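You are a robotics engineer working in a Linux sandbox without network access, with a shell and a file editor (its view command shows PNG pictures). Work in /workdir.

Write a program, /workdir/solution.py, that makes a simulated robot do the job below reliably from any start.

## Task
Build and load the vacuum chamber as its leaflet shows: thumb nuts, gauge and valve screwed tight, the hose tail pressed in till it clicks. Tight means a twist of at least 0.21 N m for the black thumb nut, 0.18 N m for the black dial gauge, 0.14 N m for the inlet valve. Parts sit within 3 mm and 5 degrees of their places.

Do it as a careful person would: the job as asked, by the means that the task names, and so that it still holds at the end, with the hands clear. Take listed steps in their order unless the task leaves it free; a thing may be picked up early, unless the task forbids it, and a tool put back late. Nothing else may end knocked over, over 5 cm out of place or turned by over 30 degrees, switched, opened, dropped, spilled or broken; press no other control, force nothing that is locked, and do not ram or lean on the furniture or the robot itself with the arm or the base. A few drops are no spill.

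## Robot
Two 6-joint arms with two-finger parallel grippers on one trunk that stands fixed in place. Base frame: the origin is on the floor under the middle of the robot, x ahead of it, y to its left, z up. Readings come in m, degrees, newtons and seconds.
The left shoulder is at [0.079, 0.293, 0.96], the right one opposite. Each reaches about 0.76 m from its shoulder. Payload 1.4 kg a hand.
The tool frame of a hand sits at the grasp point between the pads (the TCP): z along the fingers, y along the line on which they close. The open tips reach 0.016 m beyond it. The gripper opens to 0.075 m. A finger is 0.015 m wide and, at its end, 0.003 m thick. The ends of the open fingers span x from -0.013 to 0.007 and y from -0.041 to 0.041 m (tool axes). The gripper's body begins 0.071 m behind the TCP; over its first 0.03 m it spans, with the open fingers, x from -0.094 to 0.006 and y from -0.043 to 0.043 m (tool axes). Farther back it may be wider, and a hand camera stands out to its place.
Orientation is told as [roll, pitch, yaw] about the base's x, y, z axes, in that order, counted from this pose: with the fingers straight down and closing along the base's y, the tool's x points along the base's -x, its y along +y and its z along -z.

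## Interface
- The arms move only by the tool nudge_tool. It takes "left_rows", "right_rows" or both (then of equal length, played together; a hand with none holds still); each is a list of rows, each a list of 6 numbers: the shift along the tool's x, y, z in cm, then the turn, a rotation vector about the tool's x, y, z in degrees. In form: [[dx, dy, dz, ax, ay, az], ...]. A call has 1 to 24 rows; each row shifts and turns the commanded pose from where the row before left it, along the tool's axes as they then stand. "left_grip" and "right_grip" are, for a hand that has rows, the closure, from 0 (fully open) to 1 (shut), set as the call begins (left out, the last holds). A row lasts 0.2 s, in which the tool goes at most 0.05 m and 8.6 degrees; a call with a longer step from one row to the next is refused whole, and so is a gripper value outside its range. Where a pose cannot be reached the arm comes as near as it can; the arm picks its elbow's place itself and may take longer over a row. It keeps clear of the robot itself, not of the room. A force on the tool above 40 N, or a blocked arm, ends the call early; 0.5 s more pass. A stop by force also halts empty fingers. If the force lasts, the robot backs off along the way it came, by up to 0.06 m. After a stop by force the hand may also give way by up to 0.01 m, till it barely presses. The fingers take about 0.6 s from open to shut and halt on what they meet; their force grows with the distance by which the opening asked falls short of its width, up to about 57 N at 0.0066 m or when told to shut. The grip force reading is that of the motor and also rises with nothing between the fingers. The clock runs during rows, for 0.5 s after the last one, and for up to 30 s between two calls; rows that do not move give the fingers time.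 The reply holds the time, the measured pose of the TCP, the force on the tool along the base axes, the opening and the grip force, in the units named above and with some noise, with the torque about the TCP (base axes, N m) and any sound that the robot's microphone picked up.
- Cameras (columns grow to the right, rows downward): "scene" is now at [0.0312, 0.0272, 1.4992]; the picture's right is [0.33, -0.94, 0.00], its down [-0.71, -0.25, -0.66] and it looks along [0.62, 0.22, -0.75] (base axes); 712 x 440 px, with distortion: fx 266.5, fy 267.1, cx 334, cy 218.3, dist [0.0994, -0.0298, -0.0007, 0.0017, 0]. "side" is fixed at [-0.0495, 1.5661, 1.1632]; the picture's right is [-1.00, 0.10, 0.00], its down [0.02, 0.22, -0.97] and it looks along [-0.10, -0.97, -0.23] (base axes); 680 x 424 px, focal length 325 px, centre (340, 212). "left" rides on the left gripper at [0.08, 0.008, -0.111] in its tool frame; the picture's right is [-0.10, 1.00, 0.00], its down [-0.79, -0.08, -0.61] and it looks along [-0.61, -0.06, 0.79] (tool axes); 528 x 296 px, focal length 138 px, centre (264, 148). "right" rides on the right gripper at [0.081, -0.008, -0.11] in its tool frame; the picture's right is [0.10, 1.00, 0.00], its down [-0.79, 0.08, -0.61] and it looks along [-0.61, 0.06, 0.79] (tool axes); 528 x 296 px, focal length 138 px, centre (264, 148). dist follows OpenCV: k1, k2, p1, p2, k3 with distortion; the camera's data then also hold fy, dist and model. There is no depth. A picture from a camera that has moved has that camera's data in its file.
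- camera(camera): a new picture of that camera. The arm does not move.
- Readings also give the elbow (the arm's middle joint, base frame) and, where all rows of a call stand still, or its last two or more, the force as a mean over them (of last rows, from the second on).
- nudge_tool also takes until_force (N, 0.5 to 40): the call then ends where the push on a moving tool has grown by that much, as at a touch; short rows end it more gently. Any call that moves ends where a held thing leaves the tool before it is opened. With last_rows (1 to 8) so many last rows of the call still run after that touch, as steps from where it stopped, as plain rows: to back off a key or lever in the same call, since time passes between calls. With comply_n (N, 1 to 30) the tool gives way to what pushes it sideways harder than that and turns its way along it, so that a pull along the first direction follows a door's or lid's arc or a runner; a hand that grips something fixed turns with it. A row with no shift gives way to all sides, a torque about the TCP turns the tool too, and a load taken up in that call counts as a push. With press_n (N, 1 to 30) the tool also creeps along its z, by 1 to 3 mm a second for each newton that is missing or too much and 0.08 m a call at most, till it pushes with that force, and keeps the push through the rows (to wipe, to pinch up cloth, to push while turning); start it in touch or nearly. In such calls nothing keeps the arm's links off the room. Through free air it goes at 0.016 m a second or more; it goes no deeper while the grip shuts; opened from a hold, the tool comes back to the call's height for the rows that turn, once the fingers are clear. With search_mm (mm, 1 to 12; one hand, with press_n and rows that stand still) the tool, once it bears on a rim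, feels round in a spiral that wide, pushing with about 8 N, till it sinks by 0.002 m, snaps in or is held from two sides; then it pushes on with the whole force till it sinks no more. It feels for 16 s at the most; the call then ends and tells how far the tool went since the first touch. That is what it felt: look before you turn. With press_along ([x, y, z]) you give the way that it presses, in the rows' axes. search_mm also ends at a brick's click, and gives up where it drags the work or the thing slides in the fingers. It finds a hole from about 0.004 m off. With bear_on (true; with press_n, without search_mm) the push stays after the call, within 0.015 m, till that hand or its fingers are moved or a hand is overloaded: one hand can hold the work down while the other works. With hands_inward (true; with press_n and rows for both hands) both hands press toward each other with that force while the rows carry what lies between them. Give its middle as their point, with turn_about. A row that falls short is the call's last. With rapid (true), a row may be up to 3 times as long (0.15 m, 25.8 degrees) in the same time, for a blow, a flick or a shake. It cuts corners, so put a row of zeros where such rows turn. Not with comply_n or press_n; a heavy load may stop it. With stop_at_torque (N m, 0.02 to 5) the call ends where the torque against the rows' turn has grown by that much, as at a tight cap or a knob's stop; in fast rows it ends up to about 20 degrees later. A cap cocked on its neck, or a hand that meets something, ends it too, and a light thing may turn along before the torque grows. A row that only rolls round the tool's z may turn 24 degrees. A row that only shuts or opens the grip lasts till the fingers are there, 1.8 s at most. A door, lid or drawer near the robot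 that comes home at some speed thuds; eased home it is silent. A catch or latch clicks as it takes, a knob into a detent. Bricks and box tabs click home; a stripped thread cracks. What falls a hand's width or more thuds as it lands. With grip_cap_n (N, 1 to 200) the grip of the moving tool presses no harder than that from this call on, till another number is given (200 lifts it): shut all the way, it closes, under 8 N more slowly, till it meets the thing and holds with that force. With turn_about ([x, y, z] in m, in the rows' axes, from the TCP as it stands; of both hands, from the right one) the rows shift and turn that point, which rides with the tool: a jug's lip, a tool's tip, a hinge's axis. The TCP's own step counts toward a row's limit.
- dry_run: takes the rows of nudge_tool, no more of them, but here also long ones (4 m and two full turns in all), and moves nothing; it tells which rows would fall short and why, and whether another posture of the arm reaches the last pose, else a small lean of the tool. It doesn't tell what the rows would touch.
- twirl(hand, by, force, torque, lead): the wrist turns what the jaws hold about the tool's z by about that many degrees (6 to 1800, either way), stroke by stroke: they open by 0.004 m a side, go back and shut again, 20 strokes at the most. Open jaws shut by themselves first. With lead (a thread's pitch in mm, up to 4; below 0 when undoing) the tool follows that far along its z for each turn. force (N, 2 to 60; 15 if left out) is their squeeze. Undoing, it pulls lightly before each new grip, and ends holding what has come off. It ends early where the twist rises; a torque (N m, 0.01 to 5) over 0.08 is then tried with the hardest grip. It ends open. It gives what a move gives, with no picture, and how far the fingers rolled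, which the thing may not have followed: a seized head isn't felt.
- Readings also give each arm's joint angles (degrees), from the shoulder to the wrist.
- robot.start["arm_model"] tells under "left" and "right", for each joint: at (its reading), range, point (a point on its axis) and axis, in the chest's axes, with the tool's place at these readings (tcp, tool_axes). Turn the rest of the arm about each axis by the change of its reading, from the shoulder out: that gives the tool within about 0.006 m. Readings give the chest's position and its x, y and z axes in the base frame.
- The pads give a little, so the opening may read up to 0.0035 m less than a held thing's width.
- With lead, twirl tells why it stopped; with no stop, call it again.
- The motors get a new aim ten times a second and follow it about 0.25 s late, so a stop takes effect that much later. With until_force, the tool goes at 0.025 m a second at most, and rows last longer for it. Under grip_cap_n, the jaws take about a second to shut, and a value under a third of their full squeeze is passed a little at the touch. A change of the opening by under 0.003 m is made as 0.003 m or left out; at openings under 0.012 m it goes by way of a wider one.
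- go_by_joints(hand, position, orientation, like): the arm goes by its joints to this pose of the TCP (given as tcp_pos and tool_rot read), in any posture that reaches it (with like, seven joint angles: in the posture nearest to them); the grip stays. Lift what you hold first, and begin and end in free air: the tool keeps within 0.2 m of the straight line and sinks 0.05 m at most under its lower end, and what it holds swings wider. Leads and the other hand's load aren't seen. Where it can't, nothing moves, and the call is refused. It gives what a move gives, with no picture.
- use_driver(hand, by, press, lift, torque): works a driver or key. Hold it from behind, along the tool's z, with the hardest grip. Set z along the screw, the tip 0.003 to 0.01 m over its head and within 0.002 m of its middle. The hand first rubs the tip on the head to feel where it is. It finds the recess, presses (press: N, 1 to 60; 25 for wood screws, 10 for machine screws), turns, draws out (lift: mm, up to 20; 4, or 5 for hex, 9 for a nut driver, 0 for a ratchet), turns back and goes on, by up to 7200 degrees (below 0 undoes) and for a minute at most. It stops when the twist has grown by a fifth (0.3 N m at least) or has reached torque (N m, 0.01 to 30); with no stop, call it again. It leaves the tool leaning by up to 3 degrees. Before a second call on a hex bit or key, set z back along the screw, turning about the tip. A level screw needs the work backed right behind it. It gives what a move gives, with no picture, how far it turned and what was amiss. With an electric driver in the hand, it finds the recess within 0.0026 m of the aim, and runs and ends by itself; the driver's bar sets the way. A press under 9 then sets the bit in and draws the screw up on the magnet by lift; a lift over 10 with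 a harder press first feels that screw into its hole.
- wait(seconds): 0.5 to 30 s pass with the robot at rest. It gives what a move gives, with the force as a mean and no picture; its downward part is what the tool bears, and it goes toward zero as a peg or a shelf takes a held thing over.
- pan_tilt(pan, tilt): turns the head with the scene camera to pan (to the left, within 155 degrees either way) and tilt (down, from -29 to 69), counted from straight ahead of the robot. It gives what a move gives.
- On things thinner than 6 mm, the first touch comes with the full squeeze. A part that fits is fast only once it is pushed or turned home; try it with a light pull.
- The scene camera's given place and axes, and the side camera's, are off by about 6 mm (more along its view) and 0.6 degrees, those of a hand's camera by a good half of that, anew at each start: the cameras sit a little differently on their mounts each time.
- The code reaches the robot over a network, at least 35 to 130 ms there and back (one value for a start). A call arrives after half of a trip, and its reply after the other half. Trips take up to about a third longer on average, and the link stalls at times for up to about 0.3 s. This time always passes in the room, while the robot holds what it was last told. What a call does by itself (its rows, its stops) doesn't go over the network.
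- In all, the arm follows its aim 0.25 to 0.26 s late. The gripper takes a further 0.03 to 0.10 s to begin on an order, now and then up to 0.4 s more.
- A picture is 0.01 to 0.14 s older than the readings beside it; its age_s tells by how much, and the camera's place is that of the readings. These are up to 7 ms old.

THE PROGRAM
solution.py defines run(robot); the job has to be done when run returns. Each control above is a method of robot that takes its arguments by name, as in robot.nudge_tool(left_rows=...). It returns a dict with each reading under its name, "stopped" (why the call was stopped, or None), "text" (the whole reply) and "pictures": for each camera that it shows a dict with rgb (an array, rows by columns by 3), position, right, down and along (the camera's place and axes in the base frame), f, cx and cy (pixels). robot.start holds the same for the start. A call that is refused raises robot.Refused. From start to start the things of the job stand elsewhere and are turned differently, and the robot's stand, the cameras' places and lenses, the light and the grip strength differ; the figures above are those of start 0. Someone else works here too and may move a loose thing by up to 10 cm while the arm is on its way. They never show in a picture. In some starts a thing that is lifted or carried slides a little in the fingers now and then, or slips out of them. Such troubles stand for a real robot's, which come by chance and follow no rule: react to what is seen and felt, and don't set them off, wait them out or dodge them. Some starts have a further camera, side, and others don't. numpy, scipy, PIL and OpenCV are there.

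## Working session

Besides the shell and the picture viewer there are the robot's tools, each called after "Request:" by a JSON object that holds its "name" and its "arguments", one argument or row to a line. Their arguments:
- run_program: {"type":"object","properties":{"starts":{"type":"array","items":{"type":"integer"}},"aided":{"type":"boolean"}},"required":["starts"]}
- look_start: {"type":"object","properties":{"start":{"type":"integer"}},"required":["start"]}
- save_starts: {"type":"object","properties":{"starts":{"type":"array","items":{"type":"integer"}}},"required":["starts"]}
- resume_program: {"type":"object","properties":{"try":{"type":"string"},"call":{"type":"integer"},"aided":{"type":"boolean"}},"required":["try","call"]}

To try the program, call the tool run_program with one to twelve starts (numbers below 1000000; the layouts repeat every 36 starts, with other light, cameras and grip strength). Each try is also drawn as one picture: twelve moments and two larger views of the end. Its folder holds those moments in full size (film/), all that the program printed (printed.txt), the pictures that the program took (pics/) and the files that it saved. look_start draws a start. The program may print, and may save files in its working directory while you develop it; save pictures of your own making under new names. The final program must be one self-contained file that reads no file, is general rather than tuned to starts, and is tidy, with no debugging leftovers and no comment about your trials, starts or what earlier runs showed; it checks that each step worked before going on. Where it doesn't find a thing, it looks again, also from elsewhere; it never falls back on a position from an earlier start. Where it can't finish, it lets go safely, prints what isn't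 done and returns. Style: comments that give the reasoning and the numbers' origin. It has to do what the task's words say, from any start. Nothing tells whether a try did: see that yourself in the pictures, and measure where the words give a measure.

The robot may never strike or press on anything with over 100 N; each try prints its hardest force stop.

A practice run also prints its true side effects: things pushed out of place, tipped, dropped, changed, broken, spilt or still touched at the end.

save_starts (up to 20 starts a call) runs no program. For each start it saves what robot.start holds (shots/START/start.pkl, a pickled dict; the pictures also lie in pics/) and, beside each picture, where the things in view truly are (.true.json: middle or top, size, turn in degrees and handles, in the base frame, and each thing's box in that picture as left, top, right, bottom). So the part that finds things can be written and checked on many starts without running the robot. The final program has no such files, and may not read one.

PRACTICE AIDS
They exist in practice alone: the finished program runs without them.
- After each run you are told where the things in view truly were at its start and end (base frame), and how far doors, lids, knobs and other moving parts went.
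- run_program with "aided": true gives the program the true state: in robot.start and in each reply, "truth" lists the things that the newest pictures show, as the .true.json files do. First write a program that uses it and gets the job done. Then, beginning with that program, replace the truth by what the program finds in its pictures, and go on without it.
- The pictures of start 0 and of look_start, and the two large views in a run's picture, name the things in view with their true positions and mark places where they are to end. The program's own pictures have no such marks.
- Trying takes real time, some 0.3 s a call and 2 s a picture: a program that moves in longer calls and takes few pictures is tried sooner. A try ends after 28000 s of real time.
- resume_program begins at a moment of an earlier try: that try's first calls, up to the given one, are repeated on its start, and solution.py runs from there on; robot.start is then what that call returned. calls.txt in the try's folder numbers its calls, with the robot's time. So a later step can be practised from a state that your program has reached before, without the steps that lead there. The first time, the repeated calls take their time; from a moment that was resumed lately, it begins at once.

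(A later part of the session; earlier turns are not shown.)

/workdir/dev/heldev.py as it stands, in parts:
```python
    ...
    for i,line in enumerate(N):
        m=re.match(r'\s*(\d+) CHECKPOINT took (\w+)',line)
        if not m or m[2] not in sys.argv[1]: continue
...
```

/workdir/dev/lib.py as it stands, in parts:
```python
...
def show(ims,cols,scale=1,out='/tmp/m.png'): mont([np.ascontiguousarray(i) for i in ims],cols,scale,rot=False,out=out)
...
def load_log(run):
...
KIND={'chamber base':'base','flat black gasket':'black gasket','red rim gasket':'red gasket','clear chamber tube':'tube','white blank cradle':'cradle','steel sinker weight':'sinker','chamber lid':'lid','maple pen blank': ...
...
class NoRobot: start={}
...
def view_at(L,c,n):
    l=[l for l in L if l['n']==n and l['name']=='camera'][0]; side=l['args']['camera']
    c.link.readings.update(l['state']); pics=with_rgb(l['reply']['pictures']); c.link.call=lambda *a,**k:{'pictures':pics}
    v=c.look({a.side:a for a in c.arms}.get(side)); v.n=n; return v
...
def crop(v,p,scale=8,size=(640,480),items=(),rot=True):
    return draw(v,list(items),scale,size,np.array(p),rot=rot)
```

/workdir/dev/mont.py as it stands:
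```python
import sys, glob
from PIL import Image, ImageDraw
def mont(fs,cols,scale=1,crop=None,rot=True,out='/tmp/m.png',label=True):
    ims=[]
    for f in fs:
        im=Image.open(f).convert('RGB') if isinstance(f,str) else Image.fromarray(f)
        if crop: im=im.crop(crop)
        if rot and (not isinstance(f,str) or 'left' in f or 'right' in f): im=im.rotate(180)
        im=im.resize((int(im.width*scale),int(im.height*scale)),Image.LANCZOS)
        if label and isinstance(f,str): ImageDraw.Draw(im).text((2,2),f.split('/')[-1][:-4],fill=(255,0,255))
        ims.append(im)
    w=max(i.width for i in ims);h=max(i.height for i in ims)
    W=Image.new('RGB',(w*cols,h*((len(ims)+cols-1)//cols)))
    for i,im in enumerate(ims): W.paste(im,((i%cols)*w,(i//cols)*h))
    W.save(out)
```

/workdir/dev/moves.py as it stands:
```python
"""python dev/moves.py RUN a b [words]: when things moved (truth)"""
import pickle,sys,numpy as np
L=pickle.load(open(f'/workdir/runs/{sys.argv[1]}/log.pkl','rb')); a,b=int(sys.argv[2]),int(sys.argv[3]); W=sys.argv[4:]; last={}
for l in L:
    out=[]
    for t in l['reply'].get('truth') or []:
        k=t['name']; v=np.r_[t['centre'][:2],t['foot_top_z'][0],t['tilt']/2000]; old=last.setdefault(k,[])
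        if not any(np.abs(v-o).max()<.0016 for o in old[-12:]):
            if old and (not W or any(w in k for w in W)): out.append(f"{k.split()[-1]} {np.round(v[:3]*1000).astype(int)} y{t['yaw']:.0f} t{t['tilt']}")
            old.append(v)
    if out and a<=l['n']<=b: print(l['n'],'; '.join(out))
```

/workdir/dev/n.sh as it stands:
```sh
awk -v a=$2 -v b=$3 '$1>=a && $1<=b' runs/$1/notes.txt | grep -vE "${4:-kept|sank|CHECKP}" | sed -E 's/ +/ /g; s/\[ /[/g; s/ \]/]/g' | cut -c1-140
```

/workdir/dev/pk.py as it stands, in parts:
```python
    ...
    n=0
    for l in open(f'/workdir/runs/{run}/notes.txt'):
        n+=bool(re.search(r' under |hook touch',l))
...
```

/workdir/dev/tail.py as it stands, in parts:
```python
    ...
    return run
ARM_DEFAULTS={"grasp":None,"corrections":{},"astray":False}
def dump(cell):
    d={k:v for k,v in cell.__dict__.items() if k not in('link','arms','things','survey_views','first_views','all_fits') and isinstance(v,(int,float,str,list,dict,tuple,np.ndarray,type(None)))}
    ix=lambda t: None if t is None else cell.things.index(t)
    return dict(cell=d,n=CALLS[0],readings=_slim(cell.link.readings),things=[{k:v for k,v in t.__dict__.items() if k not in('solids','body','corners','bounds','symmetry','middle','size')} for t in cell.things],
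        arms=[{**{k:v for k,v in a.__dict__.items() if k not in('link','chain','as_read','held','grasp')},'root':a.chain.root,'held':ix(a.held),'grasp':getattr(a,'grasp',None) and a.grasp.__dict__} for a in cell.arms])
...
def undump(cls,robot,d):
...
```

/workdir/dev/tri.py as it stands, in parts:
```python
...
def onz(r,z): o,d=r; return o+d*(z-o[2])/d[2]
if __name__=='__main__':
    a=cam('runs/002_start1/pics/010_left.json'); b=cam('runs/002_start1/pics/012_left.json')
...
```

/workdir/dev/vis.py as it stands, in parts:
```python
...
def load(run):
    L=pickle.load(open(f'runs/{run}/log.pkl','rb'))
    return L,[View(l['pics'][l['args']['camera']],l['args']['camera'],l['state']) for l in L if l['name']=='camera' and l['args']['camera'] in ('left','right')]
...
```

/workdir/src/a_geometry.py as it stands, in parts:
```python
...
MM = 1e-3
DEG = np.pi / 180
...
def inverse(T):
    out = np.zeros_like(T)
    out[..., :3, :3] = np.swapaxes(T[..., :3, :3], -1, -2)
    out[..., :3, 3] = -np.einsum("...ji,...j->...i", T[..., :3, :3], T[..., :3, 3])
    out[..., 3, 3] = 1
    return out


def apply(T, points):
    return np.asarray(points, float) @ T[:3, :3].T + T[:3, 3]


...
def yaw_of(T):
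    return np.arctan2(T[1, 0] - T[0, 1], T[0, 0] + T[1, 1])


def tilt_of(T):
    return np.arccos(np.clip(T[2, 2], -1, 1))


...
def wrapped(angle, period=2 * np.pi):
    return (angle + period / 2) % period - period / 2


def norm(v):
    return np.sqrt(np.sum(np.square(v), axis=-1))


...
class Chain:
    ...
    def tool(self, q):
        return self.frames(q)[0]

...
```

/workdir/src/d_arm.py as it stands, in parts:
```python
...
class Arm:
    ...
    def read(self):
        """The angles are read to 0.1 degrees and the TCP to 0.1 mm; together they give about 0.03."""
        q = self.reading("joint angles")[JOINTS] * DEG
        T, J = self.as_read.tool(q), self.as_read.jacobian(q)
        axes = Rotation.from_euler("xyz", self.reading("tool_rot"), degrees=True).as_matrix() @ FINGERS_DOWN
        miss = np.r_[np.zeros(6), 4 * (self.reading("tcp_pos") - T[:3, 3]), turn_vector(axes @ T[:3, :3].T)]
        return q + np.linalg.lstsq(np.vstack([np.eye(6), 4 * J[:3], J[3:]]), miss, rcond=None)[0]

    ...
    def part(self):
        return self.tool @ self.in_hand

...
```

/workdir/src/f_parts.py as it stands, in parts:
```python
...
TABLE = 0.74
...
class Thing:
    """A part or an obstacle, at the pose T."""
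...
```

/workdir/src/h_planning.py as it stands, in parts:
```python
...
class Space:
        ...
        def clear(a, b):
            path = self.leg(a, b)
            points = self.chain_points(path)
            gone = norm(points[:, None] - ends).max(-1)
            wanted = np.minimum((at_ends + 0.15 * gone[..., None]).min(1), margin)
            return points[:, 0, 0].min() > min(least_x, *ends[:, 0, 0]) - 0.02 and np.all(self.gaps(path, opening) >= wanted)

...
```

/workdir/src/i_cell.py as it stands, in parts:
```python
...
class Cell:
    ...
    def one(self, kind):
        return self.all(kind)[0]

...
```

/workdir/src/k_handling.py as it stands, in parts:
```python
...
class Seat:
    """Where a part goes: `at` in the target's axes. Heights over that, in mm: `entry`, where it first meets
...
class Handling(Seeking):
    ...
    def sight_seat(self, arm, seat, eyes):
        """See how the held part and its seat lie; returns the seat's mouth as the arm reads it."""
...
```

```bash
cd /workdir; cat >> dev/lib.py <<'E'
def load_snaps(run): return {d['n']:d for d in pickle.load(open(f'/workdir/runs/{run}/snaps.pkl','rb'))}
def from_snap(L,d):
    """cell, worker, seat and the views of one sight_seat"""
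    d=copy.deepcopy(d); c=undump(Job,NoRobot(),d); s=dict(d['seat']); kind,T,eyes=s.pop('kind'),s.pop('T'),s.pop('eyes')
    seat=Seat.__new__(Seat); seat.__dict__.update(s); seat.target=Thing(kind,T) if kind in('rod','port') else c.one(kind)
    V=[view_at(L,c,d['n']+1+k) for k in range(len(eyes))]; seat.eyes=[v.arm for v in V]
    return c,V[0].arm,seat,V
def true_at(L,n):
    out={}
    for t in [l for l in L if l['n']==n][0]['reply'].get('truth') or []: out.setdefault(KIND.get(t['name'],t['name']),[]).append(t)
    return out
E
cat > /tmp/a.py <<'E'
exec(open('/workdir/dev/lib.py').read())
run='037_start10'; L=load_log(run); S=load_snaps(run); ims=[]
c,arm,seat,V=from_snap(L,S[632]); v=V[0]; ims.append(crop(v,arm.part[:3,3],7,(560,420),[(arm.held.solids,arm.part)]))
for n in (618,620,628):
    v=view_at(L,c,n); ims.append(cv2.resize(v.rgb[::-1,::-1][50:260,124:404],(560,420),interpolation=cv2.INTER_CUBIC))
show(ims,2)
E
rm -f /tmp/m.png; python /tmp/a.py; python dev/moves.py 037_start10 405 470 lid ring | tr '\n' '|' | cut -c1-700; echo; bash dev/n.sh 037_start10 405 560 'sank|watch|CHECK|sightings|opening|anchor|target' | head -36
```

```text
 405 SITS blank [-0.01 -0.45 -1.19] [-0.08 -0.16 2.16] 0.83 0.71
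 405 PLAN sinker left 0.50 18.00 30.00
 408 sight sinker [0.09 1. -0.05] -0.01 0.77 0.93
 410 sight sinker [1.75 -0.77 -0.68] -0.04 0.88 0.93
 413 at grasp [0.11 -1.12 0.37] [-0.01 -0.33 -0.08]
 416 held [-0.1 -0.15 0.12] [0.17 1.06 -0.3] 0.83 0.75 0.63 29.60
 419 ~ heard: thud | stopped in row 12 (left hand): the held thing left the tool; the commanded pose is now the measured one
 419 FAILED the left arm was stopped: stopped in row 12 (left hand): the held thing left the tool; the commanded pose is now the measured on
 428 inspected sinker [419.42 179.01 740.] 0.83 [429.6 215.5 740.6] yaw 165.9 tilt 0.7
 428 PLAN sinker left 0.55 18.00 30.00
 430 sight sinker [-0.45 0.2 0.1] 0.59 0.80 0.92
 432 sight sinker [0.91 -0.48 0.15] 0.14 0.77 0.91
 434 at grasp [-0.05 -0.64 -1.09] [-0.05 -0.37 -0.36]
 437 held [-1.46 0.11 -0.28] [0.05 -0.74 -0.22] 0.78 0.73 0.63 29.60
 441 held [1.27 0.35 -0.06] [-0.21 1.56 0.09] 0.82 0.75 0.64 29.60
 444 held [0.2 0.17 -0.31] [-0.48 0.13 -0.04] 0.67 0.67 0.64 29.60
 444 miss [-0.42 -0.44] 0.02 askew 0.29 above 12.40
 447 held [-0.11 -0.05 0.47] [0.31 0.12 -0.23] 0.63 0.61 0.64 29.60
 447 miss [-0.15 -0.42] 0.23 askew 0.26 above 5.54
 450 under 6.43 at [0.1 0.13 -0.08] [-1.17 1.41]
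 451 down [-1.41 -0.59 -0.1] [0.37 -0.19 -0.17]
 456 SITS sinker [-0.87 0.89 -0.14] [1.89 -0.01 0.11] 0.77 0.93
 456 PLAN tube left 0.72 24.00 5.20
 458 sight tube [-0.62 0.3 0.08] 0.01 0.73 0.97
 460 sight tube [-0.05 -0.1 0.45] 0.00 0.63 0.94
 462 at grasp [-0.74 -1.47 -4.31] [-0.17 0.41 -0.07]
 466 held [-0.03 0.1 -0.27] [-0.77 0.59 -0.] 0.70 0.40 0.84 5.80
 469 held [-0.19 0.4 0.48] [-0.32 -0.26 -0.02] 0.68 0.53 0.83 5.80
 473 held [-0.51 1.01 0.78] [-0.85 -0.05 -0.09] 0.36 0.23 0.83 5.80
 473 miss [1.88 1.35] -0.04 askew 1.09 above 17.71
 478 held [-0.57 1.01 2.44] [1.12 -0.94 -0.02] 0.38 0.33 0.82 5.80
 478 miss [-2.8 -2.7] -0.01 askew 0.92 above 9.10
 484 held [0.09 0.28 -0.06] [-0.12 0.01 0.] 0.35 0.32 0.83 5.80
 484 miss [-0.17 -0.3] -0.02 askew 0.56 above 7.97
 486 under -1.52 at [0.17 0.3 0.] [0.61 -0.75]
 489 held [-0.02 -0.16 0.13] [-0.15 -0.22 -0.] 0.37 0.36 0.83 5.80
```

View /tmp/m.png

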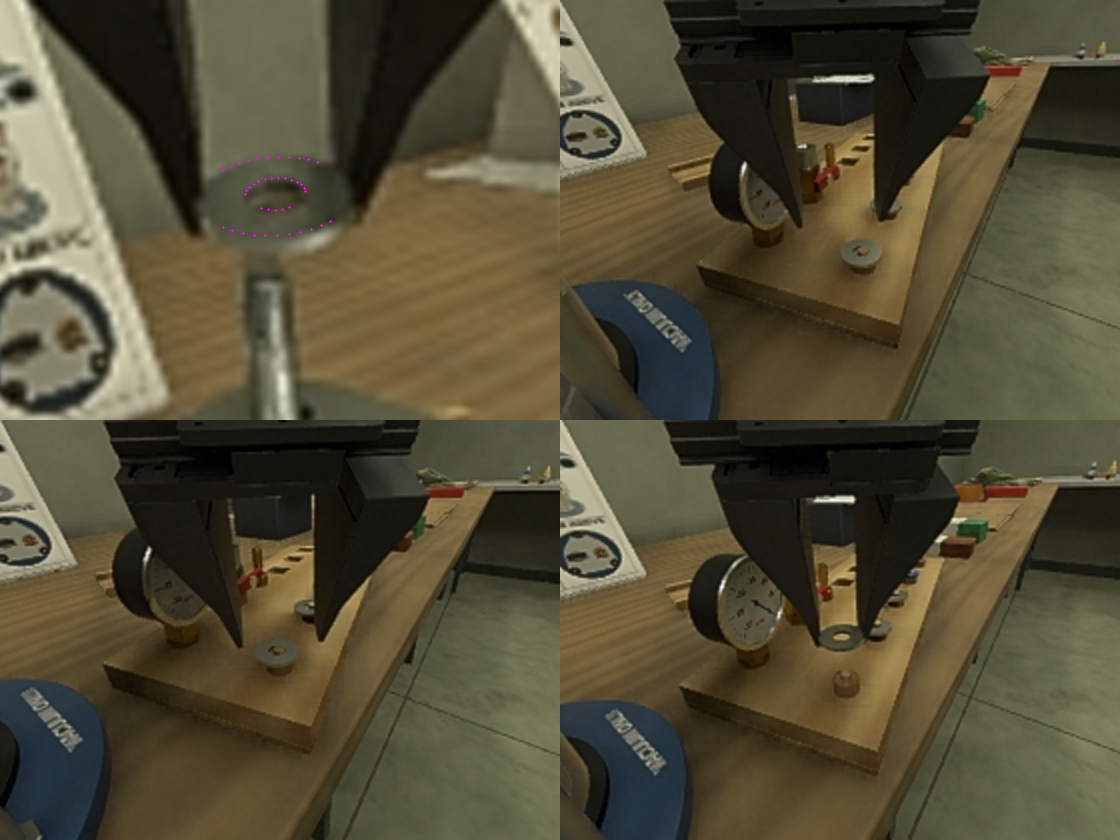

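```bash
cd /workdir; python dev/moves.py 037_start10 0 625 washer ring | tr '\n' '|' | cut -c1-500; echo; bash dev/n.sh 037_start10 200 405 'sank|watch|CHECK|sightings|opening|anchor|target|held|miss|under' | head -24;  bash dev/n.sh 037_start10 540 566 'sank|watch|CHECK|sightings|opening|anchor|target' | head -24; python dev/tr.py 037_start10 550 607 lid 'miss' all | sed -E 's/askew.*//' | tr '\n' ' ' | cut -c1-1500
```

```text
0 washer [ 373 -138  766] y-79 t0; washer [ 384 -193  766] y-79 t0; ring [ 405 -303  766] y-79 t0|334 washer [357 -84 767] y-79 t2; washer [ 368 -139  769] y-79 t2; washer [ 379 -194  771] y-79 t2; ring [ 390 -249  774] y-78 t2; ring [ 401 -303  776] y-78 t2|335 washer [354 -85 767] y-78 t4; washer [ 365 -140  771] y-78 t4; washer [ 377 -194  774] y-78 t4; ring [ 388 -249  778] y-78 t4; ring [ 400 -304  781] y-78 t4|336 washer [352 -86 768] y-77 t5; washer [ 376 -195  777] y-77 t5; ring [ 388 -2

 225 down [-0.39 0.91 -0.01] [-0.01 0.28 0.1]
 230 SITS cradle [-0.91 -0.69 0.7] [-0.1 -0.14 0.15] 0.80 0.81
 230 PLAN blank right 1.52 30.00 20.00
 232 sight blank [-2.36 -0.94 -0.01] -1.46 0.82 0.82
 234 sight blank [0.26 0.02 -0.] 0.82 0.77 0.82
 239 at grasp [-0.49 -0.12 0.06] [-0.08 0.06 -0.77]
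 262 down [-1.62 -0.33 -2.35] [-0.07 0.12 0.06]
 267 SITS blank [-0.61 -0.29 0.8] [0.17 0.07 0.2] 0.87 0.78
 267 PLAN blank right 1.14 24.00 20.00
 269 sight blank [-1.89 -0.69 -0.] -0.79 0.80 0.82
 271 sight blank [0.23 0.18 0.] 0.11 0.82 0.58
 273 at grasp [0.36 -0.37 -0.56] [0.73 0.39 0.1]
 321 down [0.14 0.09 -1.17] [0.13 0.15 -0.21]
 326 SITS blank [0.19 0.3 -0.44] [-0.07 0.04 0.21] 0.92 0.72
 326 PLAN blank right 2.31 18.00 20.00
 328 sight blank [-1.45 0.42 -0.] 4.26 0.72 0.82
 330 sight blank [0.14 -0.94 -0.] -4.35 0.77 0.82
 332 at grasp [-1.25 0.1 -1.42] [-0.06 0.38 4.26]
 400 down [-1.08 0.09 0.21] [-0.04 0.4 0.03]
 405 SITS blank [-0.01 -0.45 -1.19] [-0.08 -0.16 2.16] 0.83 0.71
 405 PLAN sinker left 0.50 18.00 30.00
 540 at grasp [-0.41 0. 1.07] [0.78 -1.54 -0.23]
 544 held [0.38 -0.14 0.22] [-0.01 0.51 -0.1] 0.93 0.64 0.83 26.90
 550 held [0.29 0.48 -0.11] [-0.21 -0.28 -0.31] 0.70 0.61 0.82 26.50
 553 held [0.02 0.2 0.13] [-0.06 -0.57 -0.46] 0.61 0.49 0.83 26.50
 553 miss [4.41 0.23] 0.24 askew 0.38 above 6.54
 566 held [0.04 0.08 0.2] [0.84 1.43 -0.35] 0.45 0.24 0.83 26.50
 566 miss [13.98 9.15] 0.53 askew 0.20 above 4.11
550 lid(-6,12 z169 y0 t1) |  551 lid(-5,12 z164 y1 t1) |  553  | miss [4.41 0.23] 0.24  554 lid(-7,11 z160 y1 t0) |  556 lid(-6,11 z160 y1 t0) |  561 lid(-8,9 z160 y1 t0) |  562 lid(-10,7 z161 y1 t0) |  563 lid(-12,6 z162 y1 t0) |  564 lid(-14,4 z163 y1 t0) |  566  | miss [13.98 9.15] 0.53  567 lid(-3,12 z171 y2 t1) |  568 lid(-8,8 z160 y2 t1) |  569 lid(-4,11 z160 y2 t0) |  575 lid(-5,10 z160 y2 t0) |  576 lid(-7,8 z160 y2 t0) |  577 lid(-8,7 z160 y2 t0) |  578 lid(-9,6 z163 y2 t0) |  580  | miss [8.66 5.57] -0.50  581 lid(-1,10 z169 y1 t1) |  582 lid(-4,7 z161 y1 t1) |  583 lid(0,11 z160 y1 t1) |  584 lid(-2,9 z160 y1 t1) |  585 lid(-3,8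 z160 y1 t1) |  586 lid(-4,7 z160 y1 t1) |  587 lid(-6,5 z160 y1 t1) |  589  | miss [5.9 6.09] -0.31  590 lid(-2,11 z168 y1 t1) |  591 lid(-5,8 z162 y1 t0) |  592 lid(-1,11 z160 y1 t1) |  593 lid(-1,12 z154 y1 t1) |  594 lid(-1,12 z156 y1 t2) |  595 lid(-2,12 z151 y1 t2) |  596 lid(-1,12 z157 y1 t3) |  597 lid(-2,11 z158 y1 t3) |  598 lid(-2,12 z158 y1 t3) |  599  | miss [0.93 1.29] -0.40  600 lid(-1,11 z155 y0 t3) |  601 lid(-2,12 z152 y1 t3) |  602 lid(-1,12 z150 y1 t3) |  603 lid(-1,12 z147 y0 t3) |  604 lid(-1,12 z146 y0 t3) |  605 lid(-1,12 z145 y0 t3) |  606 lid(-1,12 z143 y0 t3) |  607 lid(-1,11 z130 y1 t1) |  
```

```bash
cd /workdir; bash dev/n.sh 037_start7 915 1086 'sank|watch|CHECK|sightings' | cut -c1-100 | head -64;  bash dev/n.sh 037_start0 925 945 'sank|watch|CHECK|sightings' | cut -c1-100| head -24; bash dev/n.sh 037_start8 165 178 'sank|watch|CHECK|sightings' | cut -c1-100
```

```text
 918 anchor right [-0.65 0.56 4.] [0.3 0.62 -0.21] 0.90 0.35
 918 anchor left [0.34 0.53 2.55] [-0.03 0.46 0.04] 0.79 0.35
 918 SITS gauge [0.16 0.05 0.1] [0.21 0.17 -0.73] 0.54 0.84
 918 PLAN tail right 0.98 36.00 8.00
 920 anchor right [-0.65 0.33 2.2] [-0.01 0.47 0.18] 0.76 0.76
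 920 sight tail [-0.96 0.89 0.01] 0.00 0.80 0.66
 922 anchor right [-0.94 0.26 2.2] [0.05 0.53 0.2] 0.77 0.75
 922 sight tail [-0.21 0.34 0.01] -0.00 0.80 0.64
 924 at grasp [-1.42 0.3 -1.72] [-0.1 0.7 0.06]
 925 opening 14.00 58.4
 925 FAILED the fingers closed to 14.0 mm on the tail
 934 inspected tail [492.75 -200.67 758.61] 0.58 [492.9 -200.9 760.7] yaw -83.9 tilt 1.1
 943 inspected tail [487. -240. 758.61] 0.63 [493.5 -200.1 759.9] yaw -83.9 tilt 0.3
 949 inspected tail [475. -75. 758.61] 0.91 [494. -200.4 759.6] yaw -83.9 tilt 0.0
 949 PLAN tail right 0.98 36.00 8.00
 951 anchor right [-0.94 0.1 2.12] [0.11 0.53 0.17] 0.82 0.74
 951 sight tail [0.22 -0.31 0.01] 0.00 0.88 0.66
 953 anchor right [-0.65 -0.37 2.11] [0.06 0.52 0.08] 0.81 0.75
 953 sight tail [-0.23 0.37 0.01] 0.00 0.75 0.64
 955 at grasp [0.24 0.09 -0.41] [-0. 0.24 -0.02]
 956 opening 14.00 58.3
 956 FAILED the fingers closed to 14.0 mm on the tail
 966 inspected tail [492.74 -200.61 758.61] 0.62 [493.4 -201.3 760.7] yaw -83.9 tilt 0.5
 975 inspected tail [487. -240. 758.61] 0.63 [493.5 -201.3 760.8] yaw -83.9 tilt 0.3
 980 inspected tail [475. -78. 758.61] 0.75 [489. -194.7 769.1] yaw -83.9 tilt 8.9
 980 PLAN tail left 0.93 36.00 8.00
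 984 sight tail [-0.85 -1.57 -0.99] -4.34 0.77 0.71
 986 sight tail [1.83 -0.84 -2.38] -4.03 0.93 0.67
 989 at grasp [-0.98 0.24 -3.05] [0.48 -1.14 5.12]
 990 opening 8.60 58.0
 993 held [0.68 0.99 -0.18] [0.38 -5.56 0.05] 0.93 0.27 0.46 8.60
 997 anchor left [1.02 -1.69 2.55] [-0.25 0.2 0.02] 0.81 0.30
 997 target [0.13 0.01 -0.02] 0.55 0.79
 997 held [-0.34 -0.2 0.26] [-0.21 2.5 -0.02] 0.80 0.76 0.43 8.60
1000 anchor left [1.27 -1.11 2.86] [-0.27 0.15 0.09] 0.80 0.28
1000 anchor right [-0.26 1.43 2.73] [-0.1 0.02 -0.04] 0.59 0.09
1000 target [0.13 0.21 -0.38] 0.49 0.79
1000 held [1.69 -0.44 -2.55] [-0.08 -0.52 -0.06] 0.61 0.43 0.62 8.60
1000 miss [1.62 2.13] -0.02 askew 0.60 above 11.59
1005 anchor left [0.61 -2.08 2.77] [-0.19 0.11 -0.04] 0.82 0.30
1005 anchor right [-0.23 1.45 2.71] [-0.1 0.02 -0.04] 0.59 0.09
1005 target [0.17 0.26 -0.36] 0.51 0.75
1005 held [0.75 0.29 -0.53] [0.07 5.32 0.11] 0.57 0.41 0.59 8.60
1005 miss [0.21 -1.86] 0.03 askew 4.84 above 2.66
1010 anchor left [1.11 -1.25 2.82] [-0.2 0.1 0.03] 0.83 0.25
1010 anchor right [-0.22 1.47 2.65] [-0.13 0.02 -0.04] 0.59 0.09
1010 target [0.19 0.43 -0.05] 0.45 0.71
1010 held [1.8 -0.33 0.33] [-0.29 -0.62 -0.01] 0.47 0.39 0.59 8.60
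1010 miss [-0.39 2.45] -0.00 askew 0.66 above 0.23
1015 anchor left [0.74 -2.35 2.68] [-0.17 -0. -0.02] 0.88 0.27
1015 anchor right [-0.17 1.61 2.62] [-0.11 0.01 -0.01] 0.60 0.09
1015 target [0.15 -0.19 -0.18] 0.54 0.71
1015 held [2.06 -0.06 -1.07] [0.16 4.8 0.02] 0.57 0.46 0.58 8.60
1015 miss [-0.56 -1.14] 0.02 askew 4.63 above -0.31
1020 anchor left [0.39 -1.99 2.63] [-0.11 0.14 0.08] 0.83 0.22
1020 anchor right [-0.18 1.64 2.64] [-0.1 0.03 0.02] 0.62 0.09
1020 target [0.04 0.24 -0.42] 0.50 0.75
1020 held [2.35 0.26 0.33] [-0.01 3.2 0.02] 0.64 0.46 0.70 8.60
1020 miss [-0.39 1.39] 0.02 askew 2.98 above 1.77
1025 anchor left [1.46 -0.39 2.47] [-0.13 0.2 0.29] 0.82 0.22
1025 anchor right [-0.22 1.68 2.59] [-0.1 0.04 0.01] 0.63 0.09
1025 target [0.04 0.26 -0.19] 0.54 0.73
1025 held [0.1 -0.05 -0.4] [-0.07 -1.19 0.01] 0.75 0.73 0.69 8.60
1025 miss [0.56 2.57] -0.01 askew 1.48 above 0.39
 927 under 0.33 at [-1.19 -0.57 0.] [-0.27 0.24]
 930 anchor right [0.75 3.33 4.19] [0.6 0.21 -0.17] 0.76 0.46
 930 anchor left [0.12 1.51 0.86] [0.05 0.21 0.18] 0.76 0.38
 930 target [0. 0. 0.] 0.00 0.00
 930 held [-0.53 0.06 0.11] [0.11 -1.55 0.17] 0.67 0.58 0.84 22.50
 930 miss [-1.33 -1.42] 0.02 askew 1.66 above 3.18
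 938 under 2.42 at [0.23 0.62 0.] [-0.5 0.63]
 942 anchor right [1.06 2.35 3.73] [0.56 0.23 -0.34] 0.79 0.47
 942 anchor left [0.27 1.29 0.78] [0.01 0.22 0.32] 0.74 0.38
 942 target [0. 0. 0.] 0.00 0.00
 942 held [-0.82 0.28 0.37] [0.63 -4.7 0.54] 0.64 0.58 0.84 22.50
 942 miss [-2.62 -3.66] 0.07 askew 5.87 above 4.01
 942 FAILED out of the right arm's reach
 945 Traceback (most recent call last):
 945 wall 2087.91 cpu 148.04
 165 down [-0.49 1.11 0.87] [0.09 0.19 0.11]
 170 anchor left [-0.4 0.07 1.32] [-0.13 0.16 0.43] 0.83 0.66
 170 anchor right [0.39 1.01 1.96] [-0.05 0. -0.23] 0.74 0.60
 170 SITS cradle [-0.59 0.77 0.85] [-0.05 0.25 0.13] 0.88 0.82
 170 PLAN blank right 2.54 42.00 20.00
 172 anchor right [0.02 0.04 0.41] [0.02 0.25 0.17] 0.73 0.68
 172 sight blank [-1.49 -0.36 0.] -1.13 0.80 0.57
 174 anchor right [0.5 -0.78 0.29] [-0.02 0.15 0.05] 0.75 0.73
 174 sight blank [-0.5 -0.16 0.] -1.04 0.87 0.82
 175 at grasp [0.02 1.36 -0.32] [0.09 0.2 1.24]
 176 opening 19.20 55.1
 178 held [0.05 -0.15 -0.27] [-0.41 -3.99 -0.39] 0.95 0.73 0.50 19.20
 178 Traceback (most recent call last):
 178 wall 453.58 cpu 50.83
```

```bash
cd /workdir; cat > /tmp/a.py <<'E'
exec(open('/workdir/dev/lib.py').read())
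L=load_log('037_start8')
for n in (175,176,177,178): print(n,true_at(L,n)['blank'][0])
print(true_at(L,178)['base'],true_at(L,178).keys())
import collections
for s in (0,1,7,8,10,15,17):
    S=load_snaps(f'037_start{s}'); print(s,len(S),dict(collections.Counter(d['things'][[a['held'] for a in d['arms'] if a['held'] is not None][0]]['kind'] for d in S.values())))
E
python /tmp/a.py; cat dev/ed.py
```

```text
175 {'name': 'maple pen blank', 'centre': [0.499, -0.215, 0.785], 'size': [0.02, 0.02, 0.08], 'yaw': -89.0, 'tilt': 0, 'foot_top_z': [0.745, 0.825]}
176 {'name': 'maple pen blank', 'centre': [0.499, -0.215, 0.785], 'size': [0.02, 0.02, 0.08], 'yaw': -89.0, 'tilt': 0, 'foot_top_z': [0.745, 0.825]}
177 {'name': 'maple pen blank', 'centre': [0.499, -0.215, 0.807], 'size': [0.02, 0.02, 0.08], 'yaw': -89.0, 'tilt': 0, 'foot_top_z': [0.767, 0.847]}
178 {'name': 'maple pen blank', 'centre': [0.499, -0.215, 0.807], 'size': [0.02, 0.02, 0.08], 'yaw': -89.0, 'tilt': 0, 'foot_top_z': [0.767, 0.847]}
[{'name': 'chamber base', 'centre': [0.468, 0.074, 0.82], 'size': [0.176, 0.176, 0.16], 'yaw': -85.0, 'tilt': 0, 'foot_top_z': [0.74, 0.9]}] dict_keys(['base', 'black gasket', 'red gasket', 'tube', 'cradle', 'sinker', 'lid', 'blank', 'washer', 'ring', 'nut'])
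0 79 {'black gasket': 3, 'cradle': 5, 'blank': 29, 'sinker': 3, 'tube': 11, 'red gasket': 3, 'lid': 3, 'washer': 3, 'nut': 3, 'ring': 4, 'valve': 7, 'gauge': 5}
1 58 {'black gasket': 3, 'cradle': 3, 'blank': 9, 'sinker': 3, 'tube': 14, 'red gasket': 3, 'lid': 3, 'washer': 3, 'nut': 3, 'ring': 5, 'valve': 3, 'gauge': 3, 'tail': 3}
7 91 {'black gasket': 4, 'cradle': 3, 'blank': 21, 'sinker': 3, 'tube': 6, 'red gasket': 6, 'lid': 4, 'washer': 3, 'nut': 3, 'ring': 5, 'valve': 3, 'gauge': 15, 'tail': 15}
8 6 {'black gasket': 3, 'cradle': 3}
10 120 {'black gasket': 3, 'cradle': 4, 'blank': 15, 'sinker': 3, 'tube': 5, 'red gasket': 3, 'lid': 6, 'washer': 81}
15 21 {'black gasket': 3, 'cradle': 3, 'blank': 12, 'sinker': 3}
17 57 {'black gasket': 3, 'cradle': 3, 'blank': 15, 'sinker': 3, 'tube': 4, 'red gasket': 3, 'lid': 4, 'washer': 3, 'nut': 3, 'ring': 4, 'valve': 4, 'gauge': 5, 'tail': 3}
class Ed:
    def __init__(s,f): s.f='/workdir/'+f; s.s=open(s.f).read()
    def __enter__(s): return s
    def __exit__(s,t,*a):
        if t is None: open(s.f,'w').write(s.s)
    def sub(s,a,b,n=1):
        assert s.s.count(a)==n,(s.s.count(a),a); s.s=s.s.replace(a,b)
    def between(s,a,b,new):
        i=s.s.index(a); j=s.s.index(b,i) if b else len(s.s); s.s=s.s[:i]+new+s.s[j:]
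```

```bash
cd /workdir; cat > dev/ev.py <<'E'
"""python dev/ev.py OUT kinds(comma|all) RUN...: replays sight_seat on the snapshots, carrying the estimate along; errors against the truth"""
exec(open('/workdir/dev/lib.py').read())
import time
NOTE=[]
def note(*a): NOTE.append(a)
def replay_run(run,kinds,most=9,each=None):
    L=load_log(run); S=load_snaps(run); byn={l['n']:l for l in L}; out=[]; prev=None; k=0
    took=[int(l.split()[0]) for l in open(f'/workdir/runs/{run}/notes.txt') if 'CHECKPOINT took' in l]
    for n,d in S.items():
        kind=d['things'][[a['held'] for a in d['arms'] if a['held'] is not None][0]]['kind']; seq=max(t for t in took if t<=n)
        k=k+1 if prev and prev[0]==seq else 0
        if (kinds and kind not in kinds) or k>=most: continue
        c,arm,seat,V=from_snap(L,d); it=iter(V); c.look=lambda a=None:next(it); thing=arm.held
        if k:
            p=prev[1]; pa=[a for a in p.arms if a.side==arm.side][0]; arm.in_hand,arm.as_taken=pa.in_hand,pa.as_taken; seat.target.T=prev[2].target.T
            for a,b in zip(c.arms,p.arms):
                for key in('corrections','hold'):
                    if hasattr(b,key): setattr(a,key,getattr(b,key))
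        else: arm.in_hand=arm.as_taken; seat.target.T=seat.expected
        prev=(seq,c,seat); NOTE.clear(); t0=time.time()
        try: mouth=c.sight_seat(arm,seat,seat.eyes)
        except Failed as e: print(run,n,kind,e); continue
        r=dict(run=run,n=n,kind=kind,seq=seq,k=k,eyes=len(V),notes=list(NOTE),cpu=time.time()-t0,in_hand=arm.in_hand,as_taken=arm.as_taken)
        P=V[0].T@inverse(arm.mount)@arm.in_hand; r['P']=P; r['rel']=(arm.part-mouth)[:3,3]*1000; r['tilt']=tilt_of(P)/DEG
        r['fk']=(arm.tool[:3,3])*1000; r['mouth']=mouth; r['tool']=arm.tool
        tr=true_at(L,n+1); base=c.one('base').T
        if kind in tr and 'base' in tr:
            B=np.r_[tr['base'][0]['centre'][:2],TABLE]; mid=apply(P,thing.middle if kind!='lid' else np.array([0,12.5,8])*MM)
            t=min(tr[kind],key=lambda t:norm(t['centre']-mid)); tk=seat.target.kind
            if norm(t['centre']-mid)<.03:
                r['err']=((mid-base[:3,3])-(t['centre']-B))*1000; r['ttilt']=t['tilt']
                r['yaw']=wrapped(yaw_of(P)-yaw_of(base)-(t['yaw']-tr['base'][0]['yaw'])*DEG,np.pi/2)/DEG if thing.symmetry else 0
                if tk in tr: r['terr']=((seat.target.T[:3,3]-base[:3,3])-(np.r_[tr[tk][0]['centre'][:2],tr[tk][0]['foot_top_z'][0]]-B))*1000
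        out.append(r)
        if each: each(r,c,arm,seat,V)
    return out
def report(R,detail=()):
    for kind in dict.fromkeys(r['kind'] for r in R):
        X=[r for r in R if r['kind']==kind and r['k']>0]; Y=[r for r in X if 'err' in r]; s=f'{kind:12s} n={len(X):3d} cpu {np.mean([r["cpu"] for r in X]):.2f}'
        J=[norm((a['in_hand']-b['in_hand'])[:3,3])*1000 for a,b in zip(X,X[1:]) if a['seq']==b['seq']]
        if J: s+=f' jump {np.mean(J):.2f}'
        if Y:
            E=np.array([r['err']-r.get('terr',0) for r in Y]); h=norm(E[:,:2])
            s+=f' xy med {np.median(h):.2f} p90 {np.percentile(h,90):.2f} max {h.max():.1f} | z {E[:,2].mean():.1f}+-{E[:,2].std():.1f} | yaw {np.sqrt(np.mean([r["yaw"]**2 for r in Y])):.1f} tilt {np.sqrt(np.mean([(r["tilt"]-r["ttilt"])**2 for r in Y])):.1f}'
        print(s)
if __name__=='__main__' and len(sys.argv)>3:
    R=[r for run in sys.argv[3:] for r in replay_run(run,None if sys.argv[2]=='all' else sys.argv[2].split(','))]
    pickle.dump(R,open(sys.argv[1],'wb'))
E
cat > dev/ev.sh <<'E'
cd /workdir; export OMP_NUM_THREADS=1
python dev/ev.py /tmp/ev_a.pkl "$2" 037_start{0,1,15,8} & python dev/ev.py /tmp/ev_b.pkl "$2" 037_start{7,10,17}; wait
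python - <<P
import sys; sys.argv=['x']
exec(open('/workdir/dev/ev.py').read())
R=pickle.load(open('/tmp/ev_a.pkl','rb'))+pickle.load(open('/tmp/ev_b.pkl','rb')); pickle.dump(R,open('/tmp/ev_$1.pkl','wb')); report(R)
P
E
time bash dev/ev.sh old all
```

```text
black gasket n= 15 cpu 0.57 jump 0.62 xy med 0.77 p90 1.27 max 2.1 | z 0.2+-0.4 | yaw 0.0 tilt 0.5
cradle       n= 17 cpu 0.62 jump 0.67 xy med 0.79 p90 1.06 max 1.4 | z 0.1+-0.4 | yaw 0.5 tilt 0.3
blank        n= 72 cpu 0.59 jump 1.01 xy med 0.77 p90 1.62 max 2.7 | z 0.1+-1.0 | yaw 1.5 tilt 0.4
sinker       n= 12 cpu 0.56 jump 0.40 xy med 1.24 p90 1.80 max 1.9 | z 0.2+-0.8 | yaw 0.3 tilt 1.2
tube         n= 28 cpu 1.56 jump 2.22 xy med 3.44 p90 4.37 max 4.8 | z 0.5+-1.2 | yaw 0.0 tilt 0.9
red gasket   n= 13 cpu 0.62 jump 0.71 xy med 1.20 p90 2.14 max 2.7 | z 0.9+-0.8 | yaw 0.0 tilt 0.5
lid          n= 15 cpu 1.30 jump 1.08 xy med 0.57 p90 1.39 max 1.5 | z 0.7+-1.3 | yaw 0.5 tilt 0.4
washer       n= 16 cpu 0.34 jump 0.00 xy med 5.50 p90 8.80 max 9.0 | z -0.3+-1.1 | yaw 0.0 tilt 1.1
nut          n=  8 cpu 0.38 jump 0.00 xy med 1.16 p90 2.60 max 3.0 | z 0.8+-0.4 | yaw 0.0 tilt 0.7
ring         n= 10 cpu 0.35 jump 0.00 xy med 1.27 p90 2.34 max 2.6 | z 0.3+-0.4 | yaw 0.0 tilt 0.7
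valve        n= 13 cpu 0.85 jump 1.19
gauge        n= 18 cpu 0.76 jump 1.07
tail         n= 12 cpu 0.71 jump 1.10
real	2m6.801s
user	3m44.941s
sys	0m0.853s
```

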